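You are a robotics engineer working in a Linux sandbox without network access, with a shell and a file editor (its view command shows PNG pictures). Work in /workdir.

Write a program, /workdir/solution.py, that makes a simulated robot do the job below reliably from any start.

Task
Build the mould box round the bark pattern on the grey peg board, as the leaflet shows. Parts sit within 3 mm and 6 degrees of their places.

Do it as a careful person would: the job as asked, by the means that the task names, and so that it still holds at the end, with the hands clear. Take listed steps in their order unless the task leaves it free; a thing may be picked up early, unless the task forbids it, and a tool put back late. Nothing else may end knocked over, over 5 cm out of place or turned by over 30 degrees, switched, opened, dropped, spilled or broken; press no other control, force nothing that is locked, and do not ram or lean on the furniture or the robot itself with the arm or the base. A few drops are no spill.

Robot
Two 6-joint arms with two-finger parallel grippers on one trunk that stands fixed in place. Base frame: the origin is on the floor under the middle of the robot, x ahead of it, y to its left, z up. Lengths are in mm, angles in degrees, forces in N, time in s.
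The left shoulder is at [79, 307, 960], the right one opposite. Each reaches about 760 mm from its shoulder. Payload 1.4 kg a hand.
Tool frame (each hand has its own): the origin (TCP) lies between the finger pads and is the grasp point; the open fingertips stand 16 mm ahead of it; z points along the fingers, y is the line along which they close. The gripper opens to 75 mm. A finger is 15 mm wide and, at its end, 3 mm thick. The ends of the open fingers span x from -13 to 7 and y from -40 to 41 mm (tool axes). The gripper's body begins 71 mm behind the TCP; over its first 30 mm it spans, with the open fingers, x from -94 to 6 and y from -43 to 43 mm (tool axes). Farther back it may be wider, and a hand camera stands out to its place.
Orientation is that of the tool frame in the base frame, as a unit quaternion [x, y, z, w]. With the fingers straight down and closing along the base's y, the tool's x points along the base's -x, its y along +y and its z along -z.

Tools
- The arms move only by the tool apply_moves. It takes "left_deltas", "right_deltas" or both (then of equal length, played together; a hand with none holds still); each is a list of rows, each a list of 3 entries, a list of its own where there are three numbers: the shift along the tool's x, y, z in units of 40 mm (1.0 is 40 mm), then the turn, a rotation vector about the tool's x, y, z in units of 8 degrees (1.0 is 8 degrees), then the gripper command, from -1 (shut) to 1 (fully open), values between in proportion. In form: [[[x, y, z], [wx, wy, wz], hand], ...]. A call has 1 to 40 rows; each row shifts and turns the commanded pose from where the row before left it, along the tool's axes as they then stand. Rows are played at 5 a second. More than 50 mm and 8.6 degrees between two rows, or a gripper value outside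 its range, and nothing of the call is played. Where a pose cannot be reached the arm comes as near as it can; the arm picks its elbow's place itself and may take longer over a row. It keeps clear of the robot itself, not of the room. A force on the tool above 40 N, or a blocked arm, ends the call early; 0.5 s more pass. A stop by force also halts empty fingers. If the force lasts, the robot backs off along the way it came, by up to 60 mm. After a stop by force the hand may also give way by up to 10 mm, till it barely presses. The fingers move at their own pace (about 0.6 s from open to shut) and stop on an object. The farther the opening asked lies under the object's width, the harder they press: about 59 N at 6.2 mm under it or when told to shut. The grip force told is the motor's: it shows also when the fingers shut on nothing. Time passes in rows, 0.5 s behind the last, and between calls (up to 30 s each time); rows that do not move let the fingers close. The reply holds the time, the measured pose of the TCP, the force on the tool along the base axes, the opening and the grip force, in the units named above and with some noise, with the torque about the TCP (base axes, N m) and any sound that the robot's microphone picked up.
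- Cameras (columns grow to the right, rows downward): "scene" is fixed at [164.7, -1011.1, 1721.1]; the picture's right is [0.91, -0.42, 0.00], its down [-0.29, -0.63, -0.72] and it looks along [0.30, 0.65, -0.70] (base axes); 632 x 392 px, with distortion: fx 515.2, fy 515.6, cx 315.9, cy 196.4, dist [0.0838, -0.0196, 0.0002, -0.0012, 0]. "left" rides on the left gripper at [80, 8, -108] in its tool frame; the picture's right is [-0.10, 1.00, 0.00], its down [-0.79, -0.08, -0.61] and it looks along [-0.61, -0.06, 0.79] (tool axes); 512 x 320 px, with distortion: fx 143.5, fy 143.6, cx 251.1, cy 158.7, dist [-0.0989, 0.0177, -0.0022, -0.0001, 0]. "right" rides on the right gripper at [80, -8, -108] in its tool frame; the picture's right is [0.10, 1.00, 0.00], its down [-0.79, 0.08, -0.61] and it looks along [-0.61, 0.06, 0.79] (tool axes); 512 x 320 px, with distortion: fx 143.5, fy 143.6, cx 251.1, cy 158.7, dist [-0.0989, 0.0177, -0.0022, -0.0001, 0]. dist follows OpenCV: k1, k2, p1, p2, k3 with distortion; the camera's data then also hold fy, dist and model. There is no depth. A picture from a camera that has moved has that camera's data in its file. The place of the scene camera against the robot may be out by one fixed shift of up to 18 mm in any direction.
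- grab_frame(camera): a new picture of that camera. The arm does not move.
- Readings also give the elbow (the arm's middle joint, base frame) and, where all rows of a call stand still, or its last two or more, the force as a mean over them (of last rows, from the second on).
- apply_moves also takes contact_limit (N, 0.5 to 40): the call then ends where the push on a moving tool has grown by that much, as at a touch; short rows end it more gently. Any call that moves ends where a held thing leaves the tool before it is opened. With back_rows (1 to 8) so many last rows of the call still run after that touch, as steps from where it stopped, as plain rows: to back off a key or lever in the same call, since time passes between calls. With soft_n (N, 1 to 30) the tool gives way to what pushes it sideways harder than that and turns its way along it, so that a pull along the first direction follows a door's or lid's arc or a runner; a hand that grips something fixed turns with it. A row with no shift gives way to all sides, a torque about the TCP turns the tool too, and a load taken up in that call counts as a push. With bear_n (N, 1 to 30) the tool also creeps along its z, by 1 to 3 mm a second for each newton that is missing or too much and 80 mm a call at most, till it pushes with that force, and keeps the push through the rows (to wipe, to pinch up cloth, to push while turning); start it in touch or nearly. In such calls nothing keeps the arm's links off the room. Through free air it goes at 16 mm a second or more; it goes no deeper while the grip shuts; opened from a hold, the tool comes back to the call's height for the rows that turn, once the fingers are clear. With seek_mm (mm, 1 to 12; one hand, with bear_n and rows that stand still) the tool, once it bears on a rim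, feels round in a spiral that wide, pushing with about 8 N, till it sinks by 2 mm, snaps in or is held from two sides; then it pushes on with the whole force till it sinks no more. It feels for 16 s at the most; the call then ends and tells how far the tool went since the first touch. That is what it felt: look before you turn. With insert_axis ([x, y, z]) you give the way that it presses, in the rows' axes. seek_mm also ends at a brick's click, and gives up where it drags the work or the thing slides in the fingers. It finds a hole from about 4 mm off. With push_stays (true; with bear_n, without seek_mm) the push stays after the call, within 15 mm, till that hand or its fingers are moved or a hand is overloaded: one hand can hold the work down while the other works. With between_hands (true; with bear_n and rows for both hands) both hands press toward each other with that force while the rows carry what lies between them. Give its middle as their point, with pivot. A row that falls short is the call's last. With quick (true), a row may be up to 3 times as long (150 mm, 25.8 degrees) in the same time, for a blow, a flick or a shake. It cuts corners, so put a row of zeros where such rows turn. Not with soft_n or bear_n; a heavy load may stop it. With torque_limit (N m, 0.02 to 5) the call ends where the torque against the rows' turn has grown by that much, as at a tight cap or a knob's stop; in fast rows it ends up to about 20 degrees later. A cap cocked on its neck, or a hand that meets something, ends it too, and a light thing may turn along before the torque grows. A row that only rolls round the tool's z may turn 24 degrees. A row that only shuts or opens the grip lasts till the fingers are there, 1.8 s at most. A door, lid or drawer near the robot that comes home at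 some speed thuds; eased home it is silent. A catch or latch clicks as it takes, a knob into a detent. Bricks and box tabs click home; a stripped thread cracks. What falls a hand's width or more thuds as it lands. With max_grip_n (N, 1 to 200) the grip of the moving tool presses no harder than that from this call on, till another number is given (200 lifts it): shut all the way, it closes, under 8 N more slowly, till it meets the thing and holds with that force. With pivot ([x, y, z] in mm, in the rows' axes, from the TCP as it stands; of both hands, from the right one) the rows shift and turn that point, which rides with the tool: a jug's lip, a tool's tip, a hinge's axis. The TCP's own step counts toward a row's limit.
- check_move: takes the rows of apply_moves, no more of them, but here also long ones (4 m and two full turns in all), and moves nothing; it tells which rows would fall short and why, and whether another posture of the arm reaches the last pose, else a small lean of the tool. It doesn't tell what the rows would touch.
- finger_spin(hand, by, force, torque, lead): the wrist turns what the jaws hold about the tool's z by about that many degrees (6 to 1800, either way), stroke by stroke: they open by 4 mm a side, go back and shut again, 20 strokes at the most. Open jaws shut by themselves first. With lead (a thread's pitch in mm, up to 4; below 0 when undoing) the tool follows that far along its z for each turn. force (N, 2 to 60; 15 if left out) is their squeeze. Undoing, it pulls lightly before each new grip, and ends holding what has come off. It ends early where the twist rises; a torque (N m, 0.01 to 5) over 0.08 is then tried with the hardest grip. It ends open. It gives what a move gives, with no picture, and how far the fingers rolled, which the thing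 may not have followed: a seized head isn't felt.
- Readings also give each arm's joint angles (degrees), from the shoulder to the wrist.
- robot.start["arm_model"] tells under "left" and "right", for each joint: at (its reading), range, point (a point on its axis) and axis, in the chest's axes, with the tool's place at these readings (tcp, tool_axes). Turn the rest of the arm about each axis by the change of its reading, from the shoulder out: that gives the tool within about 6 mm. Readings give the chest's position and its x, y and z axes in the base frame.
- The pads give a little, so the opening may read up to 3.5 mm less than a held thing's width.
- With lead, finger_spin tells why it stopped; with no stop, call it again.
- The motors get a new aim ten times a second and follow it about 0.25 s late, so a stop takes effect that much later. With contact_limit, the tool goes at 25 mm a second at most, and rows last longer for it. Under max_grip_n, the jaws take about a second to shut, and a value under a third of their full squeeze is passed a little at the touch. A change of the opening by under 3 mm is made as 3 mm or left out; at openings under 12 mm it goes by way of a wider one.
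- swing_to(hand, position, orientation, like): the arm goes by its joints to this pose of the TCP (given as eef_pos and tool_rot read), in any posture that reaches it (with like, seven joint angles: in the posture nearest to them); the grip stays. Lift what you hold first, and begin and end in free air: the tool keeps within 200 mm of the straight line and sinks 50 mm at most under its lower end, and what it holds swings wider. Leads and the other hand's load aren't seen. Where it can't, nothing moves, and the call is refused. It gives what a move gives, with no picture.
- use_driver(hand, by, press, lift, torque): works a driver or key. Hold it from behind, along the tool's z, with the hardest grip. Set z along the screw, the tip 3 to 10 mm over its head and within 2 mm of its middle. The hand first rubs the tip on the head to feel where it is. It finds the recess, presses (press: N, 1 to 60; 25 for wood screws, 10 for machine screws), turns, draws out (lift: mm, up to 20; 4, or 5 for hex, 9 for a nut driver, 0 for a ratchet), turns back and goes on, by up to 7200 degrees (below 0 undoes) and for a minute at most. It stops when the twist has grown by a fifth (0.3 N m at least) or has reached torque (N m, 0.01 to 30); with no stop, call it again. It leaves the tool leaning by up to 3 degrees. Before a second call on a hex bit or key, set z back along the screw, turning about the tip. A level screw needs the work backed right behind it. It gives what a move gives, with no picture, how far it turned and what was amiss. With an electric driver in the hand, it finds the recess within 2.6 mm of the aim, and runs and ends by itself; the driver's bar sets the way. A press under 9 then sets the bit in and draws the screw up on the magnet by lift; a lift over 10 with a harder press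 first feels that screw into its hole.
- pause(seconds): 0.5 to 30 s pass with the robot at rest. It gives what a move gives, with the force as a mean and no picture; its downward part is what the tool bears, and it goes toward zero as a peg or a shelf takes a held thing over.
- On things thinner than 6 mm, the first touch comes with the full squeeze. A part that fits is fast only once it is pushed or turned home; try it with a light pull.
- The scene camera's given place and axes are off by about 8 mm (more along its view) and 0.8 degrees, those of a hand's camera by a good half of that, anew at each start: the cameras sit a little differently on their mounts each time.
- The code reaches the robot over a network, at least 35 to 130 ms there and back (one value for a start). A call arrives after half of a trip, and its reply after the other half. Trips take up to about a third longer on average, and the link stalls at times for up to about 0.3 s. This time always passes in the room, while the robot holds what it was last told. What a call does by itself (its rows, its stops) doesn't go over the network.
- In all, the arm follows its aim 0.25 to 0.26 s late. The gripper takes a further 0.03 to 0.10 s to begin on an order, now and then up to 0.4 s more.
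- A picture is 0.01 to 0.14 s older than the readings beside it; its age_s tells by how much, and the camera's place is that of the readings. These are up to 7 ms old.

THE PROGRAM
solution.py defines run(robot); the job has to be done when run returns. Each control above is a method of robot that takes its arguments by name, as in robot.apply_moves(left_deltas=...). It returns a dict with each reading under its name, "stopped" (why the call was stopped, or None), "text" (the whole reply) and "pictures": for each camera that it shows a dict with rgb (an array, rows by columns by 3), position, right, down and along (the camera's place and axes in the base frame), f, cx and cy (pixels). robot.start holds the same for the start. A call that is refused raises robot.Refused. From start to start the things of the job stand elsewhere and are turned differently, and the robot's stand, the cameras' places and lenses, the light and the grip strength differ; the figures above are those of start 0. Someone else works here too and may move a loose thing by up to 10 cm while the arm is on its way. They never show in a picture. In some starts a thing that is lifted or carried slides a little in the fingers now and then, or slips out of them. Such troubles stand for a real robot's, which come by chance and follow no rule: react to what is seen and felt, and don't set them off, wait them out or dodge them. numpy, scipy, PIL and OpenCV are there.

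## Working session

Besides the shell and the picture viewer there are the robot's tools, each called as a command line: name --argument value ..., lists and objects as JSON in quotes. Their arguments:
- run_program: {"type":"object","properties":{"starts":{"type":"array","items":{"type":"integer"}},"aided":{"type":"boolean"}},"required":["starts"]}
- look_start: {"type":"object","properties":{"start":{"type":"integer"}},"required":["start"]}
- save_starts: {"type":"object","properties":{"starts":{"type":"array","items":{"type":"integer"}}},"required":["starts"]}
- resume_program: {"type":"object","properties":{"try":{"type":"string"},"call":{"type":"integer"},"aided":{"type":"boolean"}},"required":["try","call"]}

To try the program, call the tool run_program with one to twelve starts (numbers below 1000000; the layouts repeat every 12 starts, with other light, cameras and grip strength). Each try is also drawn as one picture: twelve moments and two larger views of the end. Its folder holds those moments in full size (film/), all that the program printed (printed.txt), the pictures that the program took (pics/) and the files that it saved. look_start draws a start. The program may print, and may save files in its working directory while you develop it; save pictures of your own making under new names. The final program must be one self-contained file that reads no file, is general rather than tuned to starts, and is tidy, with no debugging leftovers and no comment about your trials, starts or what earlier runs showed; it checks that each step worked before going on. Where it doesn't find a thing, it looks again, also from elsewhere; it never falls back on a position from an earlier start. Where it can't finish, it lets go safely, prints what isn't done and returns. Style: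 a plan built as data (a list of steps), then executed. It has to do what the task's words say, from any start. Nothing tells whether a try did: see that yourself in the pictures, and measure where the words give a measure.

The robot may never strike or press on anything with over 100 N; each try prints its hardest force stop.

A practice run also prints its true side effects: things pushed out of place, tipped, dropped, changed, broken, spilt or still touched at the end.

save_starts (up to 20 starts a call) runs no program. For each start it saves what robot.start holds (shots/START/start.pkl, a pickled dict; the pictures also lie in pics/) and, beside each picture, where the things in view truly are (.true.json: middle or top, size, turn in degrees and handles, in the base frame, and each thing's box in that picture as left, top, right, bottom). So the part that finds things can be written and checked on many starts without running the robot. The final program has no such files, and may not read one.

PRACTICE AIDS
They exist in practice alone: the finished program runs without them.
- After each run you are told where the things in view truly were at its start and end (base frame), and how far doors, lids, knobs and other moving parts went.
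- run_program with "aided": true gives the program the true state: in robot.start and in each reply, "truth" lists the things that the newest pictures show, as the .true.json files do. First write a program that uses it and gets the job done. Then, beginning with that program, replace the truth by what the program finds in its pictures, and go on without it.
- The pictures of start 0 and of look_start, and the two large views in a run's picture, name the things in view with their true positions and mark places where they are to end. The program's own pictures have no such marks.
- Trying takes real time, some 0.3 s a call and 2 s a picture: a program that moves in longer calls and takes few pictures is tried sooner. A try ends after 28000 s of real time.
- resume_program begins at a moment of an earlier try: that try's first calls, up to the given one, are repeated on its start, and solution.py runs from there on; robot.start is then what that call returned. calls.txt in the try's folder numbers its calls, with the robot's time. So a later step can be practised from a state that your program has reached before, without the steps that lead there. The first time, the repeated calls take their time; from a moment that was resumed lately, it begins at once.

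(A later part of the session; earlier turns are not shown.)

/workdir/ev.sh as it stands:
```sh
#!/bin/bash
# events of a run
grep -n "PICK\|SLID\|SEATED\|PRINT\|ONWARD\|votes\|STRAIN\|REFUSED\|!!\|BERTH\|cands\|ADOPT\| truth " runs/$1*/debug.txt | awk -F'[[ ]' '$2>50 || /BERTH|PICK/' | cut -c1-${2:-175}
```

run_program --starts '[72,73,74,75,76,77,78,79,80,81,82,83]' --aided true

```text
start 72: the program ran to its end; ended at 576 s after 367 calls; force stops 0; side effects: mb post3 on the floor; picture: runs/026_start72/film.png
truly, at the start (base frame, mm): peg board middle [482.0, -165.0, 762.0], turned 96.0 degrees; corner post middle [685.0, -340.0, 773.0], turned -38.0 degrees; corner post middle [657.0, -135.0, 773.0], turned -63.0 degrees; corner post middle [764.0, -420.0, 773.0], turned 170.0 degrees; corner post middle [414.0, -518.0, 773.0], turned -83.0 degrees; long mould wall middle [561.0, 221.0, 777.0], turned -2.0 degrees; notched mould wall middle [559.0, 171.0, 777.0], turned -2.0 degrees; long mould wall middle [558.0, 121.0, 777.0], turned -2.0 degrees; notched mould wall middle [556.0, 71.0, 777.0], turned -2.0 degrees; bark pattern middle [410.0, 51.0, 749.0], turned 124.0 degrees; wooden bridge middle [397.0, -391.0, 750.0], turned 78.0 degrees; sprue pin middle [698.0, -235.0, 774.0], turned 170.0 degrees; vent pin middle [501.0, -403.0, 779.0], turned -109.0 degrees; silicone beaker middle [465.0, 440.0, 918.0], turned -90.0 degrees; air filter middle [465.0, 365.0, 896.0], turned -90.0 degrees; blue pump valve middle [555.0, 380.0, 905.0], turned -90.0 degrees
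truly, at the end (base frame, mm): peg board middle [482.0, -165.0, 762.0], turned 96.0 degrees; corner post middle [425.0, -101.0, 795.0], turned -84.0 degrees; corner post middle [440.0, -240.0, 795.0], turned 6.0 degrees; corner post middle [524.0, -89.0, 795.0], turned -174.0 degrees; corner post middle [247.0, -119.0, 15.0], turned 92.0 degrees; long mould wall middle [561.0, 221.0, 777.0], turned -2.0 degrees; notched mould wall middle [559.0, 171.0, 777.0], turned -2.0 degrees; long mould wall middle [558.0, 121.0, 777.0], turned -2.0 degrees; notched mould wall middle [556.0, 71.0, 777.0], turned -2.0 degrees; bark pattern middle [482.0, -164.0, 771.0], turned 96.0 degrees; wooden bridge middle [397.0, -391.0, 750.0], turned 78.0 degrees; sprue pin middle [698.0, -235.0, 774.0], turned 170.0 degrees; vent pin middle [501.0, -403.0, 779.0], turned -109.0 degrees; air filter middle [465.0, 365.0, 896.0], turned -90.0 degrees; silicone beaker middle [465.0, 440.0, 918.0], turned -90.0 degrees; blue pump valve middle [555.0, 380.0, 905.0], turned -90.0 degrees
Setback: the right arm stopped: (practice drop) the held thing left the tool.
Setback: no hand can take the post as it seems to lie.
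Setback: the post is not where it was.
Stopping: no hand has a way to go on.
Not done: set the four posts on their pegs; slide the notched walls into the grooves; slide the long walls into the grooves; lay the bridge in the notches; put the sprue pin in the red hole; put the vent pin in the yellow hole; check the box from three sides.

start 73: the program ran to its end; ended at 932 s after 630 calls; force stops 0; side effects: none; picture: runs/026_start73/film.png
truly, at the start (base frame, mm): peg board middle [389.0, -177.0, 762.0], turned -16.0 degrees; corner post middle [487.0, -411.0, 773.0], turned 166.0 degrees; corner post middle [584.0, -526.0, 773.0], turned -52.0 degrees; corner post middle [626.0, -71.0, 773.0], turned 148.0 degrees; corner post middle [628.0, -299.0, 773.0], turned -12.0 degrees; long mould wall middle [545.0, 205.0, 777.0], turned 5.0 degrees; notched mould wall middle [550.0, 155.0, 777.0], turned 5.0 degrees; long mould wall middle [554.0, 105.0, 777.0], turned 5.0 degrees; notched mould wall middle [559.0, 55.0, 777.0], turned 5.0 degrees; bark pattern middle [362.0, 95.0, 749.0], turned 1.0 degrees; wooden bridge middle [308.0, -470.0, 750.0], turned -100.0 degrees; sprue pin middle [384.0, -519.0, 774.0], turned 142.0 degrees; vent pin middle [381.0, -416.0, 779.0], turned -85.0 degrees; silicone beaker middle [365.0, 440.0, 918.0], turned -90.0 degrees; air filter middle [365.0, 365.0, 896.0], turned -90.0 degrees; blue pump valve middle [455.0, 380.0, 905.0], turned -90.0 degrees
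truly, at the end (base frame, mm): peg board middle [389.0, -176.0, 762.0], turned -16.0 degrees; corner post middle [336.0, -109.0, 795.0], turned -106.0 degrees; corner post middle [308.0, -205.0, 795.0], turned -16.0 degrees; corner post middle [471.0, -148.0, 795.0], turned 164.0 degrees; corner post middle [443.0, -244.0, 795.0], turned 74.0 degrees; long mould wall middle [404.0, -129.0, 793.0], turned -16.0 degrees; notched mould wall middle [323.0, -157.0, 793.0], turned -106.0 degrees; long mould wall middle [377.0, -224.0, 793.0], turned -16.0 degrees; notched mould wall middle [457.0, -196.0, 793.0], turned 74.0 degrees; bark pattern middle [389.0, -176.0, 771.0], turned -16.0 degrees; wooden bridge middle [391.0, -177.0, 820.0], turned -16.0 degrees; sprue pin middle [370.0, -171.0, 814.0], turned 130.0 degrees; vent pin middle [381.0, -416.0, 779.0], turned -85.0 degrees; air filter middle [365.0, 365.0, 896.0], turned -90.0 degrees; silicone beaker middle [365.0, 440.0, 918.0], turned -90.0 degrees; blue pump valve middle [455.0, 380.0, 905.0], turned -90.0 degrees
Setback: the right arm stopped: (practice drop) the held thing left the tool.
Setback: no hand can take the post as it seems to lie.
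Setback: the bridge has slid in the fingers.
Setback: the right arm stopped: (practice drop) the held thing left the tool.
Stopping: (practice) all drops recovered.
Not done: put the sprue pin in the red hole; put the vent pin in the yellow hole; check the box from three sides.

start 74: the program ran to its end; ended at 1182 s after 810 calls; force stops 0; side effects: none; picture: runs/026_start74/film.png
truly, at the start (base frame, mm): peg board middle [523.0, 39.0, 762.0], turned 176.0 degrees; corner post middle [565.0, -116.0, 773.0], turned 34.0 degrees; corner post middle [438.0, -215.0, 773.0], turned 77.0 degrees; corner post middle [432.0, -270.0, 773.0], turned 6.0 degrees; corner post middle [686.0, -115.0, 773.0], turned -30.0 degrees; long mould wall middle [628.0, 363.0, 777.0], turned -24.0 degrees; notched mould wall middle [607.0, 317.0, 777.0], turned -24.0 degrees; long mould wall middle [586.0, 272.0, 777.0], turned -24.0 degrees; notched mould wall middle [566.0, 226.0, 777.0], turned -24.0 degrees; bark pattern middle [401.0, 202.0, 749.0], turned -30.0 degrees; wooden bridge middle [354.0, -262.0, 750.0], turned 67.0 degrees; sprue pin middle [693.0, -214.0, 774.0], turned 131.0 degrees; vent pin middle [550.0, -252.0, 779.0], turned -79.0 degrees; silicone beaker middle [416.0, 640.0, 918.0], turned -90.0 degrees; blue pump valve middle [506.0, 580.0, 905.0], turned -90.0 degrees; small slotted disc middle [436.0, -515.0, 752.0], turned -73.0 degrees
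truly, at the end (base frame, mm): peg board middle [506.0, 64.0, 762.0], turned -165.0 degrees; corner post middle [560.0, 130.0, 795.0], turned -165.0 degrees; corner post middle [586.0, 34.0, 795.0], turned 105.0 degrees; corner post middle [451.0, -3.0, 795.0], turned 15.0 degrees; corner post middle [425.0, 94.0, 795.0], turned -74.0 degrees; long mould wall middle [519.0, 16.0, 793.0], turned 15.0 degrees; notched mould wall middle [573.0, 82.0, 793.0], turned -75.0 degrees; long mould wall middle [492.0, 112.0, 793.0], turned 15.0 degrees; notched mould wall middle [439.0, 46.0, 793.0], turned -75.0 degrees; bark pattern middle [506.0, 64.0, 771.0], turned 15.0 degrees; wooden bridge middle [507.0, 65.0, 820.0], turned 15.0 degrees; sprue pin middle [486.0, 59.0, 814.0], turned 175.0 degrees; vent pin middle [434.0, -270.0, 745.0], turned -156.0 degrees; air filter middle [416.0, 565.0, 896.0], turned -90.0 degrees; silicone beaker middle [416.0, 640.0, 918.0], turned -90.0 degrees; small slotted disc middle [436.0, -515.0, 752.0], turned -73.0 degrees
Setback: the right arm stopped: (practice drop) the held thing left the tool.
Setback: the post has slid in the fingers.
Setback: the right arm cannot reach that far.
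Setback: the right arm cannot reach that far.
Setback: the right arm stopped: (practice drop) the held thing left the tool.
Setback: no hand can take the vent pin as it seems to lie.
Stopping: no hand has a way to go on.
Not done: put the vent pin in the yellow hole; check the box from three sides.

start 75: the program ran to its end; ended at 931 s after 653 calls; force stops 0; side effects: none; picture: runs/026_start75/film.png
truly, at the start (base frame, mm): peg board middle [496.0, -110.0, 762.0], turned -89.0 degrees; corner post middle [621.0, -148.0, 773.0], turned 70.0 degrees; corner post middle [581.0, -403.0, 773.0], turned -100.0 degrees; corner post middle [337.0, -133.0, 773.0], turned 45.0 degrees; corner post middle [641.0, -213.0, 773.0], turned -37.0 degrees; long mould wall middle [538.0, 222.0, 777.0], turned 1.0 degrees; notched mould wall middle [539.0, 172.0, 777.0], turned 1.0 degrees; long mould wall middle [539.0, 122.0, 777.0], turned 1.0 degrees; notched mould wall middle [540.0, 72.0, 777.0], turned 1.0 degrees; bark pattern middle [421.0, 227.0, 749.0], turned 175.0 degrees; wooden bridge middle [619.0, -276.0, 750.0], turned 171.0 degrees; sprue pin middle [675.0, -26.0, 774.0], turned 11.0 degrees; vent pin middle [431.0, -340.0, 779.0], turned -95.0 degrees; air filter middle [415.0, 415.0, 896.0], turned -90.0 degrees; silicone beaker middle [415.0, 490.0, 918.0], turned -90.0 degrees; blue pump valve middle [505.0, 430.0, 905.0], turned -90.0 degrees
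truly, at the end (base frame, mm): peg board middle [496.0, -110.0, 762.0], turned -89.0 degrees; corner post middle [544.0, -39.0, 795.0], turned -179.0 degrees; corner post middle [447.0, -180.0, 795.0], turned 1.0 degrees; corner post middle [548.0, -179.0, 795.0], turned 91.0 degrees; corner post middle [445.0, -41.0, 795.0], turned -90.0 degrees; long mould wall middle [446.0, -111.0, 793.0], turned -89.0 degrees; notched mould wall middle [494.0, -40.0, 793.0], turned 1.0 degrees; long mould wall middle [546.0, -109.0, 793.0], turned 91.0 degrees; notched mould wall middle [497.0, -179.0, 793.0], turned 1.0 degrees; bark pattern middle [496.0, -110.0, 771.0], turned 91.0 degrees; wooden bridge middle [496.0, -111.0, 820.0], turned -89.0 degrees; sprue pin middle [496.0, -90.0, 814.0], turned -30.0 degrees; vent pin middle [431.0, -340.0, 779.0], turned -95.0 degrees; air filter middle [415.0, 415.0, 896.0], turned -90.0 degrees; silicone beaker middle [415.0, 490.0, 918.0], turned -90.0 degrees; blue pump valve middle [505.0, 430.0, 905.0], turned -90.0 degrees
Setback: the right arm stopped: (practice drop) the held thing left the tool.
Setback: the left arm stopped: (practice drop) the held thing left the tool.
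Stopping: (practice) all drops recovered.
Not done: put the sprue pin in the red hole; put the vent pin in the yellow hole; check the box from three sides.

start 76: the program ran to its end; ended at 3765 s after 2726 calls; force stops 0; side effects: none; picture: runs/026_start76/film.png
truly, at the start (base frame, mm): peg board middle [627.0, 35.0, 762.0], turned 5.0 degrees; corner post middle [640.0, -259.0, 773.0], turned 49.0 degrees; corner post middle [467.0, -7.0, 773.0], turned 67.0 degrees; corner post middle [521.0, -331.0, 773.0], turned 121.0 degrees; corner post middle [752.0, -262.0, 773.0], turned -56.0 degrees; long mould wall middle [586.0, 332.0, 777.0], turned -25.0 degrees; notched mould wall middle [565.0, 287.0, 777.0], turned -25.0 degrees; long mould wall middle [544.0, 241.0, 777.0], turned -25.0 degrees; notched mould wall middle [523.0, 196.0, 777.0], turned -25.0 degrees; bark pattern middle [388.0, 286.0, 749.0], turned 76.0 degrees; wooden bridge middle [667.0, -92.0, 750.0], turned 178.0 degrees; sprue pin middle [553.0, -174.0, 774.0], turned -82.0 degrees; vent pin middle [416.0, -152.0, 779.0], turned -85.0 degrees; air filter middle [466.0, 565.0, 896.0], turned -90.0 degrees; silicone beaker middle [466.0, 640.0, 918.0], turned -90.0 degrees; small slotted disc middle [486.0, -515.0, 752.0], turned -73.0 degrees
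truly, at the end (base frame, mm): peg board middle [586.0, 45.0, 762.0], turned 24.0 degrees; corner post middle [543.0, -29.0, 795.0], turned 24.0 degrees; corner post middle [630.0, 119.0, 795.0], turned -155.0 degrees; corner post middle [671.0, 28.0, 795.0], turned 114.0 degrees; corner post middle [502.0, 63.0, 795.0], turned -66.0 degrees; long mould wall middle [566.0, 91.0, 793.0], turned 23.0 degrees; notched mould wall middle [651.0, 73.0, 793.0], turned -66.0 degrees; long mould wall middle [206.0, -92.0, 50.0], turned 169.0 degrees; notched mould wall middle [522.0, 17.0, 793.0], turned -66.0 degrees; bark pattern middle [586.0, 46.0, 771.0], turned 24.0 degrees; wooden bridge middle [667.0, -92.0, 750.0], turned 178.0 degrees; sprue pin middle [553.0, -174.0, 774.0], turned -82.0 degrees; vent pin middle [416.0, -152.0, 779.0], turned -85.0 degrees; air filter middle [466.0, 565.0, 896.0], turned -90.0 degrees; silicone beaker middle [466.0, 640.0, 918.0], turned -90.0 degrees; small slotted disc middle [486.0, -515.0, 752.0], turned -73.0 degrees
Setback: the right arm stopped: (practice drop) the held thing left the tool.
Setback: the long wall has slid in the fingers.
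Setback: the long wall has slid in the fingers.
Setback: the long wall has slid in the fingers.
Setback: the long wall has slid in the fingers.
Setback: the long wall has slid in the fingers.
Setback: the long wall has slid in the fingers.
Setback: the right arm stopped in row 5 (right hand): the held thing left the tool; the commanded pose is now the measured one.
Setback: the long wall is not where it was.
Setback: the long wall is not where it was.
Not done: slide the long walls into the grooves; lay the bridge in the notches; put the sprue pin in the red hole; put the vent pin in the yellow hole; check the box from three sides.

start 77: the program ran to its end; ended at 938 s after 667 calls; force stops 0; side effects: none; picture: runs/026_start77/film.png
truly, at the start (base frame, mm): peg board middle [507.0, -82.0, 762.0], turned -84.0 degrees; corner post middle [365.0, -182.0, 773.0], turned 72.0 degrees; corner post middle [585.0, -497.0, 773.0], turned -87.0 degrees; corner post middle [694.0, -126.0, 773.0], turned 43.0 degrees; corner post middle [641.0, -315.0, 773.0], turned -87.0 degrees; long mould wall middle [544.0, 224.0, 777.0], turned -6.0 degrees; notched mould wall middle [539.0, 175.0, 777.0], turned -6.0 degrees; long mould wall middle [534.0, 125.0, 777.0], turned -6.0 degrees; notched mould wall middle [528.0, 75.0, 777.0], turned -6.0 degrees; bark pattern middle [389.0, 258.0, 749.0], turned 174.0 degrees; wooden bridge middle [497.0, -417.0, 750.0], turned -176.0 degrees; sprue pin middle [700.0, -269.0, 774.0], turned 179.0 degrees; vent pin middle [393.0, -331.0, 779.0], turned -118.0 degrees; silicone beaker middle [415.0, 490.0, 918.0], turned -90.0 degrees; air filter middle [415.0, 415.0, 896.0], turned -90.0 degrees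; blue pump valve middle [505.0, 430.0, 905.0], turned -90.0 degrees
truly, at the end (base frame, mm): peg board middle [507.0, -82.0, 762.0], turned -84.0 degrees; corner post middle [549.0, -6.0, 795.0], turned -174.0 degrees; corner post middle [465.0, -157.0, 795.0], turned 6.0 degrees; corner post middle [564.0, -146.0, 795.0], turned 95.0 degrees; corner post middle [449.0, -17.0, 795.0], turned -84.0 degrees; long mould wall middle [457.0, -86.0, 793.0], turned -84.0 degrees; notched mould wall middle [500.0, -11.0, 793.0], turned 6.0 degrees; long mould wall middle [557.0, -77.0, 793.0], turned -84.0 degrees; notched mould wall middle [515.0, -151.0, 793.0], turned 6.0 degrees; bark pattern middle [507.0, -82.0, 771.0], turned 96.0 degrees; wooden bridge middle [507.0, -80.0, 820.0], turned -84.0 degrees; sprue pin middle [505.0, -58.0, 814.0], turned -114.0 degrees; vent pin middle [393.0, -331.0, 779.0], turned -118.0 degrees; air filter middle [415.0, 415.0, 896.0], turned -90.0 degrees; silicone beaker middle [415.0, 490.0, 918.0], turned -90.0 degrees; blue pump valve middle [505.0, 430.0, 905.0], turned -90.0 degrees
Setback: the pattern does not lie as it seemed to.
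Setback: the post has slid in the fingers.
Setback: the left arm stopped: (practice drop) the held thing left the tool.
Setback: the right arm stopped: (practice drop) the held thing left the tool.
Stopping: (practice) all drops recovered.
Not done: put the sprue pin in the red hole; put the vent pin in the yellow hole; check the box from three sides.

start 78: the program ran to its end; ended at 1336 s after 935 calls; force stops 0; side effects: none; picture: runs/026_start78/film.png
truly, at the start (base frame, mm): peg board middle [576.0, -49.0, 762.0], turned -77.0 degrees; corner post middle [406.0, -212.0, 773.0], turned -150.0 degrees; corner post middle [670.0, -329.0, 773.0], turned -98.0 degrees; corner post middle [410.0, -130.0, 773.0], turned 157.0 degrees; corner post middle [686.0, -413.0, 773.0], turned -132.0 degrees; long mould wall middle [562.0, 268.0, 777.0], turned -9.0 degrees; notched mould wall middle [555.0, 218.0, 777.0], turned -9.0 degrees; long mould wall middle [547.0, 169.0, 777.0], turned -9.0 degrees; notched mould wall middle [540.0, 119.0, 777.0], turned -9.0 degrees; bark pattern middle [538.0, 347.0, 749.0], turned -8.0 degrees; wooden bridge middle [561.0, -431.0, 750.0], turned -8.0 degrees; sprue pin middle [587.0, -240.0, 774.0], turned 104.0 degrees; vent pin middle [490.0, -286.0, 779.0], turned -125.0 degrees; wall rack middle [551.0, 194.0, 750.0], turned -99.0 degrees; small slotted disc middle [486.0, -615.0, 752.0], turned -73.0 degrees; air filter middle [465.0, 465.0, 896.0], turned -90.0 degrees
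truly, at the end (base frame, mm): peg board middle [537.0, -47.0, 762.0], turned -57.0 degrees; corner post middle [541.0, 39.0, 795.0], turned -146.0 degrees; corner post middle [532.0, -133.0, 795.0], turned 33.0 degrees; corner post middle [616.0, -79.0, 795.0], turned 122.0 degrees; corner post middle [457.0, -15.0, 795.0], turned -58.0 degrees; long mould wall middle [494.0, -74.0, 793.0], turned -57.0 degrees; notched mould wall middle [499.0, 11.0, 793.0], turned 32.0 degrees; long mould wall middle [579.0, -20.0, 793.0], turned -57.0 degrees; notched mould wall middle [574.0, -106.0, 793.0], turned 33.0 degrees; bark pattern middle [537.0, -47.0, 771.0], turned -57.0 degrees; wooden bridge middle [537.0, -48.0, 820.0], turned -57.0 degrees; sprue pin middle [587.0, -240.0, 774.0], turned 104.0 degrees; vent pin middle [490.0, -286.0, 779.0], turned -125.0 degrees; air filter middle [465.0, 465.0, 896.0], turned -90.0 degrees; silicone beaker middle [466.0, 540.0, 918.0], turned -90.0 degrees; blue pump valve middle [555.0, 480.0, 905.0], turned -90.0 degrees
Setback: the left arm stopped: (practice drop) the held thing left the tool.
Setback: the pattern is not where it was.
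Setback: the notched wall has slid in the fingers.
Setback: the right arm stopped: (practice drop) the held thing left the tool.
Stopping: (practice) all drops recovered.
Not done: lay the bridge in the notches; put the sprue pin in the red hole; put the vent pin in the yellow hole; check the box from three sides.

start 79: the program ran to its end; ended at 1035 s after 693 calls; force stops 0; side effects: none; picture: runs/026_start79/film.png
truly, at the start (base frame, mm): peg board middle [503.0, 24.0, 762.0], turned -92.0 degrees; corner post middle [527.0, -129.0, 773.0], turned 44.0 degrees; corner post middle [598.0, -372.0, 773.0], turned -171.0 degrees; corner post middle [636.0, -78.0, 773.0], turned -147.0 degrees; corner post middle [426.0, -120.0, 773.0], turned -38.0 degrees; long mould wall middle [581.0, 338.0, 777.0], turned -9.0 degrees; notched mould wall middle [573.0, 288.0, 777.0], turned -9.0 degrees; long mould wall middle [565.0, 239.0, 777.0], turned -9.0 degrees; notched mould wall middle [556.0, 190.0, 777.0], turned -9.0 degrees; bark pattern middle [428.0, 249.0, 749.0], turned 176.0 degrees; wooden bridge middle [532.0, -248.0, 750.0], turned 73.0 degrees; sprue pin middle [644.0, -131.0, 774.0], turned 131.0 degrees; vent pin middle [415.0, -281.0, 779.0], turned -96.0 degrees; small slotted disc middle [436.0, -565.0, 752.0], turned -73.0 degrees; pin block middle [418.0, -251.0, 758.0], turned -96.0 degrees; wall rack middle [569.0, 264.0, 750.0], turned -99.0 degrees
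truly, at the end (base frame, mm): peg board middle [503.0, 24.0, 762.0], turned -92.0 degrees; corner post middle [551.0, -47.0, 795.0], turned 88.0 degrees; corner post middle [555.0, 92.0, 795.0], turned 179.0 degrees; corner post middle [455.0, 95.0, 795.0], turned -92.0 degrees; corner post middle [451.0, -45.0, 795.0], turned 0.0 degrees; long mould wall middle [453.0, 25.0, 793.0], turned -92.0 degrees; notched mould wall middle [505.0, 94.0, 793.0], turned -2.0 degrees; long mould wall middle [553.0, 22.0, 793.0], turned -92.0 degrees; notched mould wall middle [501.0, -45.0, 793.0], turned -2.0 degrees; bark pattern middle [503.0, 23.0, 771.0], turned 88.0 degrees; wooden bridge middle [503.0, 26.0, 820.0], turned 88.0 degrees; sprue pin middle [502.0, 4.0, 814.0], turned 177.0 degrees; air filter middle [416.0, 515.0, 896.0], turned -90.0 degrees; silicone beaker middle [416.0, 590.0, 918.0], turned -90.0 degrees; blue pump valve middle [506.0, 530.0, 905.0], turned -90.0 degrees; pin block middle [418.0, -251.0, 758.0], turned -96.0 degrees
Setback: the right arm stopped: (practice drop) the held thing left the tool.
Setback: the right arm stopped in row 4 (right hand): the held thing left the tool; the commanded pose is now the measured one.
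Setback: the right arm stopped: (practice drop) the held thing left the tool.
Stopping: (practice) all drops recovered.
Not done: put the sprue pin in the red hole; put the vent pin in the yellow hole; check the box from three sides.

start 80: the program ran to its end; ended at 866 s after 606 calls; force stops 0; side effects: none; picture: runs/026_start80/film.png
truly, at the start (base frame, mm): peg board middle [359.0, -168.0, 762.0], turned -80.0 degrees; corner post middle [553.0, -285.0, 773.0], turned 13.0 degrees; corner post middle [534.0, -459.0, 773.0], turned 117.0 degrees; corner post middle [546.0, -27.0, 773.0], turned 52.0 degrees; corner post middle [538.0, -351.0, 773.0], turned -141.0 degrees; long mould wall middle [536.0, 214.0, 777.0], turned -5.0 degrees; notched mould wall middle [531.0, 164.0, 777.0], turned -5.0 degrees; long mould wall middle [526.0, 114.0, 777.0], turned -5.0 degrees; notched mould wall middle [522.0, 64.0, 777.0], turned -5.0 degrees; bark pattern middle [525.0, -210.0, 749.0], turned -19.0 degrees; wooden bridge middle [305.0, -404.0, 750.0], turned 72.0 degrees; sprue pin middle [501.0, -515.0, 774.0], turned 86.0 degrees; vent pin middle [408.0, -454.0, 779.0], turned -81.0 degrees; air filter middle [365.0, 365.0, 896.0], turned -90.0 degrees; silicone beaker middle [365.0, 440.0, 918.0], turned -90.0 degrees; blue pump valve middle [455.0, 380.0, 905.0], turned -90.0 degrees
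truly, at the end (base frame, mm): peg board middle [359.0, -168.0, 762.0], turned -80.0 degrees; corner post middle [396.0, -90.0, 795.0], turned -170.0 degrees; corner post middle [298.0, -107.0, 795.0], turned -80.0 degrees; corner post middle [420.0, -228.0, 795.0], turned 100.0 degrees; corner post middle [322.0, -245.0, 795.0], turned 10.0 degrees; long mould wall middle [310.0, -177.0, 793.0], turned -80.0 degrees; notched mould wall middle [347.0, -99.0, 793.0], turned 10.0 degrees; long mould wall middle [408.0, -159.0, 793.0], turned -80.0 degrees; notched mould wall middle [372.0, -236.0, 793.0], turned 10.0 degrees; bark pattern middle [359.0, -168.0, 771.0], turned 100.0 degrees; wooden bridge middle [359.0, -166.0, 820.0], turned -80.0 degrees; sprue pin middle [355.0, -145.0, 814.0], turned -151.0 degrees; vent pin middle [408.0, -454.0, 779.0], turned -81.0 degrees; air filter middle [365.0, 365.0, 896.0], turned -90.0 degrees; silicone beaker middle [365.0, 440.0, 918.0], turned -90.0 degrees; blue pump valve middle [455.0, 380.0, 905.0], turned -90.0 degrees
Setback: the right arm stopped: (practice drop) the held thing left the tool.
Setback: the right arm stopped: (practice drop) the held thing left the tool.
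Stopping: (practice) all drops recovered.
Not done: put the sprue pin in the red hole; put the vent pin in the yellow hole; check the box from three sides.

start 81: the program ran to its end; ended at 954 s after 652 calls; force stops 0; side effects: none; picture: runs/026_start81/film.png
truly, at the start (base frame, mm): peg board middle [495.0, -148.0, 762.0], turned -27.0 degrees; corner post middle [364.0, -498.0, 773.0], turned 139.0 degrees; corner post middle [416.0, -557.0, 773.0], turned 21.0 degrees; corner post middle [300.0, -214.0, 773.0], turned -6.0 degrees; corner post middle [595.0, -338.0, 773.0], turned 169.0 degrees; long mould wall middle [589.0, 170.0, 777.0], turned -38.0 degrees; notched mould wall middle [558.0, 131.0, 777.0], turned -38.0 degrees; long mould wall middle [527.0, 92.0, 777.0], turned -38.0 degrees; notched mould wall middle [496.0, 53.0, 777.0], turned -38.0 degrees; bark pattern middle [338.0, 68.0, 749.0], turned -97.0 degrees; wooden bridge middle [287.0, -349.0, 750.0], turned 90.0 degrees; sprue pin middle [322.0, -153.0, 774.0], turned -129.0 degrees; vent pin middle [424.0, -402.0, 779.0], turned -87.0 degrees; silicone beaker middle [365.0, 440.0, 918.0], turned -90.0 degrees; air filter middle [365.0, 365.0, 896.0], turned -90.0 degrees; blue pump valve middle [455.0, 380.0, 905.0], turned -90.0 degrees
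truly, at the end (base frame, mm): peg board middle [495.0, -148.0, 762.0], turned -27.0 degrees; corner post middle [455.0, -72.0, 795.0], turned -116.0 degrees; corner post middle [535.0, -224.0, 795.0], turned 63.0 degrees; corner post middle [410.0, -161.0, 795.0], turned -27.0 degrees; corner post middle [580.0, -135.0, 795.0], turned 153.0 degrees; long mould wall middle [518.0, -104.0, 793.0], turned -27.0 degrees; notched mould wall middle [432.0, -116.0, 793.0], turned -117.0 degrees; long mould wall middle [473.0, -193.0, 793.0], turned -27.0 degrees; notched mould wall middle [558.0, -179.0, 793.0], turned 63.0 degrees; bark pattern middle [495.0, -149.0, 771.0], turned 153.0 degrees; wooden bridge middle [496.0, -148.0, 820.0], turned 153.0 degrees; sprue pin middle [516.0, -158.0, 814.0], turned 168.0 degrees; vent pin middle [424.0, -402.0, 779.0], turned -87.0 degrees; air filter middle [365.0, 365.0, 896.0], turned -90.0 degrees; silicone beaker middle [365.0, 440.0, 918.0], turned -90.0 degrees; blue pump valve middle [455.0, 380.0, 905.0], turned -90.0 degrees
Setback: the right arm stopped: (practice drop) the held thing left the tool.
Setback: the right arm stopped: (practice drop) the held thing left the tool.
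Stopping: (practice) all drops recovered.
Not done: put the sprue pin in the red hole; put the vent pin in the yellow hole; check the box from three sides.

start 82: the program ran to its end; ended at 1140 s after 736 calls; force stops 0; side effects: none; picture: runs/026_start82/film.png
truly, at the start (base frame, mm): peg board middle [406.0, -167.0, 762.0], turned -82.0 degrees; corner post middle [262.0, -196.0, 773.0], turned 47.0 degrees; corner post middle [406.0, -492.0, 773.0], turned 55.0 degrees; corner post middle [555.0, -187.0, 773.0], turned 57.0 degrees; corner post middle [549.0, -312.0, 773.0], turned 144.0 degrees; long mould wall middle [520.0, 147.0, 777.0], turned -4.0 degrees; notched mould wall middle [517.0, 97.0, 777.0], turned -4.0 degrees; long mould wall middle [514.0, 47.0, 777.0], turned -4.0 degrees; notched mould wall middle [511.0, -3.0, 777.0], turned -4.0 degrees; bark pattern middle [381.0, 18.0, 749.0], turned 39.0 degrees; wooden bridge middle [339.0, -438.0, 750.0], turned 85.0 degrees; sprue pin middle [537.0, -135.0, 774.0], turned 118.0 degrees; vent pin middle [501.0, -451.0, 779.0], turned -70.0 degrees; silicone beaker middle [365.0, 440.0, 918.0], turned -90.0 degrees; air filter middle [365.0, 365.0, 896.0], turned -90.0 degrees; blue pump valve middle [455.0, 380.0, 905.0], turned -90.0 degrees
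truly, at the end (base frame, mm): peg board middle [406.0, -167.0, 762.0], turned -82.0 degrees; corner post middle [446.0, -91.0, 795.0], turned -172.0 degrees; corner post middle [367.0, -244.0, 795.0], turned 8.0 degrees; corner post middle [466.0, -229.0, 795.0], turned 98.0 degrees; corner post middle [347.0, -105.0, 795.0], turned -82.0 degrees; long mould wall middle [358.0, -175.0, 793.0], turned -82.0 degrees; notched mould wall middle [397.0, -98.0, 793.0], turned 8.0 degrees; long mould wall middle [456.0, -160.0, 793.0], turned 98.0 degrees; notched mould wall middle [417.0, -236.0, 793.0], turned 9.0 degrees; bark pattern middle [406.0, -167.0, 771.0], turned 98.0 degrees; wooden bridge middle [407.0, -167.0, 820.0], turned -82.0 degrees; sprue pin middle [404.0, -145.0, 814.0], turned 140.0 degrees; vent pin middle [501.0, -451.0, 779.0], turned -70.0 degrees; air filter middle [365.0, 365.0, 896.0], turned -90.0 degrees; silicone beaker middle [365.0, 440.0, 918.0], turned -90.0 degrees; blue pump valve middle [455.0, 380.0, 905.0], turned -90.0 degrees
Setback: the right arm stopped: (practice drop) the held thing left the tool.
Setback: the right arm stopped in row 4 (right hand): the held thing left the tool; the commanded pose is now the measured one.
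Setback: the notched wall has slid in the fingers.
Setback: the right arm stopped: (practice drop) the held thing left the tool.
Stopping: (practice) all drops recovered.
Not done: put the sprue pin in the red hole; put the vent pin in the yellow hole; check the box from three sides.

start 83: the program ran to its end; ended at 1154 s after 785 calls; force stops 0; side effects: none; picture: runs/026_start83/film.png
truly, at the start (base frame, mm): peg board middle [468.0, -152.0, 762.0], turned -65.0 degrees; corner post middle [553.0, -344.0, 773.0], turned -100.0 degrees; corner post middle [612.0, -387.0, 773.0], turned -119.0 degrees; corner post middle [694.0, -491.0, 773.0], turned 154.0 degrees; corner post middle [644.0, -244.0, 773.0], turned -11.0 degrees; long mould wall middle [512.0, 176.0, 777.0], turned -1.0 degrees; notched mould wall middle [510.0, 126.0, 777.0], turned -1.0 degrees; long mould wall middle [509.0, 76.0, 777.0], turned -1.0 degrees; notched mould wall middle [508.0, 26.0, 777.0], turned -1.0 degrees; bark pattern middle [371.0, 185.0, 749.0], turned 170.0 degrees; wooden bridge middle [274.0, -85.0, 750.0], turned 76.0 degrees; sprue pin middle [322.0, -352.0, 774.0], turned 163.0 degrees; vent pin middle [483.0, -411.0, 779.0], turned -93.0 degrees; silicone beaker middle [365.0, 440.0, 918.0], turned -90.0 degrees; air filter middle [365.0, 365.0, 896.0], turned -90.0 degrees; blue pump valve middle [455.0, 380.0, 905.0], turned -90.0 degrees
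truly, at the end (base frame, mm): peg board middle [468.0, -152.0, 762.0], turned -65.0 degrees; corner post middle [543.0, -194.0, 795.0], turned 115.0 degrees; corner post middle [394.0, -109.0, 795.0], turned -65.0 degrees; corner post middle [484.0, -67.0, 795.0], turned -156.0 degrees; corner post middle [453.0, -236.0, 795.0], turned 25.0 degrees; long mould wall middle [423.0, -173.0, 793.0], turned -65.0 degrees; notched mould wall middle [439.0, -88.0, 793.0], turned 25.0 degrees; long mould wall middle [514.0, -131.0, 793.0], turned -65.0 degrees; notched mould wall middle [498.0, -215.0, 793.0], turned 25.0 degrees; bark pattern middle [469.0, -152.0, 771.0], turned 116.0 degrees; wooden bridge middle [469.0, -152.0, 820.0], turned -65.0 degrees; sprue pin middle [460.0, -133.0, 814.0], turned -98.0 degrees; vent pin middle [483.0, -411.0, 779.0], turned -93.0 degrees; air filter middle [365.0, 365.0, 896.0], turned -90.0 degrees; silicone beaker middle [365.0, 440.0, 918.0], turned -90.0 degrees; blue pump valve middle [455.0, 380.0, 905.0], turned -90.0 degrees
Setback: the right arm stopped: (practice drop) the held thing left the tool.
Setback: the right arm stopped in row 4 (right hand): the held thing left the tool; the commanded pose is now the measured one.
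Setback: the right arm stopped: (practice drop) the held thing left the tool.
Stopping: (practice) all drops recovered.
Not done: put the sprue pin in the red hole; put the vent pin in the yellow hole; check the box from three sides.
```

```bash
cd /workdir; awk '$1>"08:04"{if($2>m)m=$2}END{print "peak",m}' /tmp/mem.log; awk '$1>"08:04" && NR%12==0' /tmp/mem.log | tr '\n' ';' | cut -c1-500; echo; for s in 72 73 74 75 76 77 78 79 80 81 82 83; do echo $s $(grep -h injections runs/026_start$s/debug.txt | cut -d' ' -f5-) $(tail -1 runs/026_start$s/debug.txt); done; ./ev.sh 026_start72 170 | tail -32
```

```text
peak 3613
08:09:06 3333 25;08:15:07 3187 25;08:21:07 3613 25;08:27:08 3416 23;08:33:08 1527 10;08:39:08 654 3;08:45:09 673 3;08:51:09 697 3;08:57:09 717 3;09:03:09 722 3;09:09:09 846 3;

72 [('post', 1), ('vent pin', 0)] [367 575s] END real 945 81 pics
73 [('post', 3), ('sprue pin', 0)] [630 931s] END real 1411 130 pics
74 [('post', 0), ('vent pin', 0)] [810 1182s] END real 1717 171 pics
75 [('long wall', 1), ('sprue pin', 0)] [653 931s] END real 1365 129 pics
76 [('long wall', 1), ('bridge', 0)] [2726 3764s] END real 3829 543 pics
77 [('notched wall', 0), ('sprue pin', 0)] [667 937s] END real 1418 133 pics
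78 [('pattern', 0), ('bridge', 0)] [935 1335s] END real 1754 197 pics
79 [('post', 2), ('sprue pin', 0)] [693 1034s] END real 1556 142 pics
80 [('pattern', 0), ('sprue pin', 0)] [606 865s] END real 1292 125 pics
81 [('pattern', 0), ('sprue pin', 0)] [652 954s] END real 1391 136 pics
82 [('post', 0), ('sprue pin', 0)] [736 1140s] END real 1643 154 pics
83 [('post', 2), ('sprue pin', 0)] [785 1154s] END real 1662 170 pics
76:[179 276s]    cands post [66. 30. 30.] 20 0.77 0.35 [ 395.8 -278.5  773.1] yaw -89 tilt 79 | 0.82 0.26 [ 386.6 -227.8  770.8] yaw 7 tilt 92
91:[237 360s]    cands post [30. 30. 66.] 0.0 0.65 0.36 [ 727.4 -138.1  738.8] yaw -12 tilt 0 | 0.73 0.35 [ 813.2 -218.1  738.7] yaw -91 tilt 0
92:[237 360s]    cands post [30. 30. 66.] 0 0.73 0.43 [ 806.8 -219.1  738. ] yaw -91 tilt 6 | 0.68 0.27 [ 525.2 -175.2  740.6] yaw 96 tilt 5
93:[237 360s]    cands post [30. 30. 66.] 20 0.67 0.62 [ 828.  -133.1  812.2] yaw 96 tilt 162 | 0.70 0.24 [ 414.5 -110.1  751.5] yaw -89 tilt 14
94:[237 360s]    cands post [66. 30. 30.] 0 0.94 0.49 [ 768.  -120.7  747.8] yaw -7 tilt 86 | 0.91 0.50 [ 781.6 -125.8  746.9] yaw 2 tilt 91
95:[237 360s]    cands post [66. 30. 30.] 20 0.82 0.35 [ 765.8 -124.6  765.2] yaw -73 tilt 89 | 0.83 0.30 [735.1 -35.1 762.1] yaw -1 tilt 91
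96:[237 360s] ADOPT post9 [ 765.3 -128.4  753.5] yaw -4 tilt 90
97:[237 360s]       truth {'centre': [685.0, -340.0, 773.0], 'yaw': -38.0, 'tilt': 0} est centre [ 762.7 -161.3  753.6]
98:[237 360s] PICK post11 right [ 688.8 -340.5  738.8] yaw -37 tilt 0 pitch 65>65 tcp [ 0.  -5.4 59.5] cost 12.6 -> [ 426.  -100.6  760.5] yaw -84 tilt 0 seat
99:[243 393s]    votes post12 [0. 0. 0. 0. 0. 0. 0. 0.]
116:[290 447s]   SEATED post11 [ 0.5  0.4  1.1  0.5 -0.8 -0.1]
117:[290 447s] PICK post12 right [ 767.3 -419.2  739.4] yaw 171 tilt 0 pitch 65>65 tcp [ 5.4 -0.  59.5] cost 11.9 -> [525.7 -90.1 760. ] yaw -174 tilt 0 seat
130:[334 506s]   SEATED post12 [-0.4 -0.4  0.1 -0.3 -0.2 -0.8]
131:[334 506s] PRINT Setback: no hand can take the post as it seems to lie.
135:[349 529s]    cands post [30. 30. 66.] 0.0 0.86 0.49 [534.4 -65.2 738. ] yaw -174 tilt 0 | 0.85 0.28 [ 453.7 -271.5  738. ] yaw 98 tilt 0
136:[349 529s]    cands post [30. 30. 66.] 0 0.86 0.41 [538.2 -71.4 735.2] yaw -175 tilt 6 | 0.85 0.27 [ 432.4 -282.4  730.6] yaw 90 tilt 12
137:[349 529s]    cands post [30. 30. 66.] 20 0.87 0.37 [534.2 -66.9 759.9] yaw -101 tilt 7 | 1.01 0.27 [ 502.  -275.1  764.8] yaw 6 tilt 7
138:[349 529s]    cands post [66. 30. 30.] 0 0.98 0.39 [ 777.4 -224.1  758.3] yaw -74 tilt 94 | 0.86 0.39 [ 815.9 -120.3  753.3] yaw 89 tilt 97
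139:[349 529s]    cands post [66. 30. 30.] 20 0.91 0.48 [ 480.5 -193.4  775.9] yaw 9 tilt 102 | 0.95 0.37 [ 770.6 -225.7  759.9] yaw -72 tilt 75
140:[349 529s] ADOPT post9 [534.2 -64.8 738.8] yaw -174 tilt 0
141:[349 529s]       truth {'centre': [524.0, -89.0, 795.0], 'yaw': -174.0, 'tilt': 0} est centre [534.2 -64.8 771.8]
142:[349 529s] PICK post9 right [534.2 -64.8 738.8] yaw -174 tilt 0 pitch 20>20 tcp [ 0.  0. 57.] cost 17.5 -> [420.    0.  738.8] yaw 135 tilt 0 stage
144:[353 544s] PRINT Setback: the post is not where it was.
148:[365 561s]    cands post [30. 30. 66.] 0.0 0.74 0.35 [ 738.3 -102.3  738.7] yaw -90 tilt 0 | 0.73 0.30 [ 527.4 -221.   738. ] yaw 8 tilt 0
149:[365 561s]    cands post [30. 30. 66.] 0 0.83 0.31 [ 476.7 -229.2  741. ] yaw -171 tilt 7 | 0.73 0.27 [ 529.7 -221.4  798.9] yaw 11 tilt 176
150:[365 561s]    cands post [30. 30. 66.] 20 0.89 0.37 [ 450.9 -229.3  827.1] yaw -173 tilt 178 | 0.93 0.26 [ 510.5 -125.   765. ] yaw -77 tilt 2
151:[365 561s]    cands post [66. 30. 30.] 0 0.89 0.60 [ 813.4 -198.8  763. ] yaw 165 tilt 87 | 0.86 0.33 [ 766.8 -195.6  768.5] yaw -172 tilt 104
152:[365 561s]    cands post [66. 30. 30.] 20 0.89 0.34 [ 770.5 -203.6  781.1] yaw 68 tilt 94 | 0.89 0.28 [ 536.7 -229.8  776.1] yaw -40 tilt 97
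153:[365 561s] ADOPT post9 [ 814.  -199.   760.8] yaw 149 tilt 86
154:[365 561s]       truth {'centre': [524.0, -89.0, 795.0], 'yaw': -174.0, 'tilt': 0} est centre [ 811.6 -166.2  762.9]
155:[365 561s] PRINT Stopping: no hand has a way to go on.
156:[367 575s] PRINT Not done: set the four posts on their pegs; slide the notched walls into the grooves; slide the long walls into the grooves; lay the bridge in the no
```

```bash
cd /workdir && for s in 79 82 83; do echo == $s; grep -B7 -A1 "stopped in row 4" runs/026_start$s/debug.txt | grep -v "PRINT" | cut -c1-175 | head -9; done; echo == 72; grep -B3 -A2 "injected" runs/026_start72/debug.txt | cut -c1-175
```

```text
== 79
[256 388s]       truth {'centre': [549.0, -384.0, 755.0], 'yaw': -72.0, 'tilt': 90} est centre [ 550.4 -385.6  752.3]
[256 388s] PICK post12 right [637.1 -77.9 738. ] yaw -147 tilt 0 pitch 35>35 tcp [ 3.4 -0.  61.9] cost 5.4 -> [455.1  94.5 759.7] yaw -91 tilt 0 seat
[260 422s]   pic 51 r board0:0.82 post12:0.67   
[263 425s]   pic 52 r board0:0.84 post12:0.65   
[265 428s]   settled [ 0.2 -0.2  0.8] rot [-0.1 -0.1 -0.1] 
[266 429s]   hold 29.7 [0.4 0.6 0.2 0.1 0.1 0.1]
[269 432s]   pic 53 r board0:0.83 post12:0.68  inhand [ 0.5  0.1  0.1  0.  -0.1  0.1] err [-0.7  0.4  0.1] tilt 1/1
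[270 434s]    !! stopped in row 4 (right hand): the held thing left the tool; the commanded pose is now the measured one []
[277 443s]   pic 54 r   
== 82
[261 419s]   SEATED post12 [ 0.2 -0.4  0.5 -0.3 -0.1 -0.1]
[261 419s] PICK post10 right [ 407.5 -495.9  736.6] yaw 55 tilt 1 pitch 15>15 tcp [ 0.  0. 36.] cost 1.6 -> [ 368.6 -244.5  758.2] yaw 8 tilt 0 seat
[268 435s]   pic 56 r board0:0.65 post10:0.55   
[271 438s]   pic 57 r board0:0.67 post10:0.43   
[272 440s]   settled [0.  0.4 1. ] rot [-0. -0. -0.] 
[273 441s]   hold 29.7 [ 1.9 -0.5  0.3  0.1 -0.1  0.3]
[276 444s]   pic 58 r board0:0.68 post10:0.60  inhand [1.8 0.1 0.1 0.  0.3 0.1] err [ 1.6 -1.8  1.9] tilt 1/1
[277 446s]    !! stopped in row 4 (right hand): the held thing left the tool; the commanded pose is now the measured one []
[284 457s]   pic 59 r   
== 83
[330 510s]   pic 69 r board0:0.84,0.76 post11:0.86,0.62   
[330 510s] PICK post11 right [ 345.8 -261.5  737.6] yaw 30 tilt 0 pitch 15>15 tcp [ 0.  0. 36.] cost 1.5 -> [ 457.2 -236.1  759.1] yaw 25 tilt 0 seat
[337 525s]   pic 71 r board0:0.74 post11:0.46   
[340 528s]   pic 72 r board0:0.74 post11:0.37   
[342 531s]   settled [ 0.1  0.4 -0.8] rot [-0.4 -0.1 -0.2] 
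[343 533s]   hold 29.7 [-0.2 -0.2 -1.1  0.3 -0.   0.3]
[346 536s]   pic 73 r board0:0.76 post11:0.54  inhand [ 0.1 -0.  -1.3  0.1  0.3 -0. ] err [-0.6 -0.6  1.2] tilt 1/0
[347 537s]    !! stopped in row 4 (right hand): the held thing left the tool; the commanded pose is now the measured one []
[354 546s]   pic 74 r   
== 72
[160 250s]   hold 29.4 [-0.7  0.2  0.   0.  -0.1  0.2]
[163 253s]   pic 34 r board0:0.81 post9:0.60  inhand [-1.   0.1  0.3 -0.   0.3  0.1] err [ 0.4 -0.9 -0.5] tilt 1/1
[164 256s]    !! None ['heard: thud, thud']
[164 256s]    !! injected drop [ 413.5 -519.   800.5]
[164 256s] PRINT Setback: the right arm stopped: (practice drop) the held thing left the tool.
[171 266s]    votes post12 [0. 0. 0. 0. 0. 0. 0. 0.]
```

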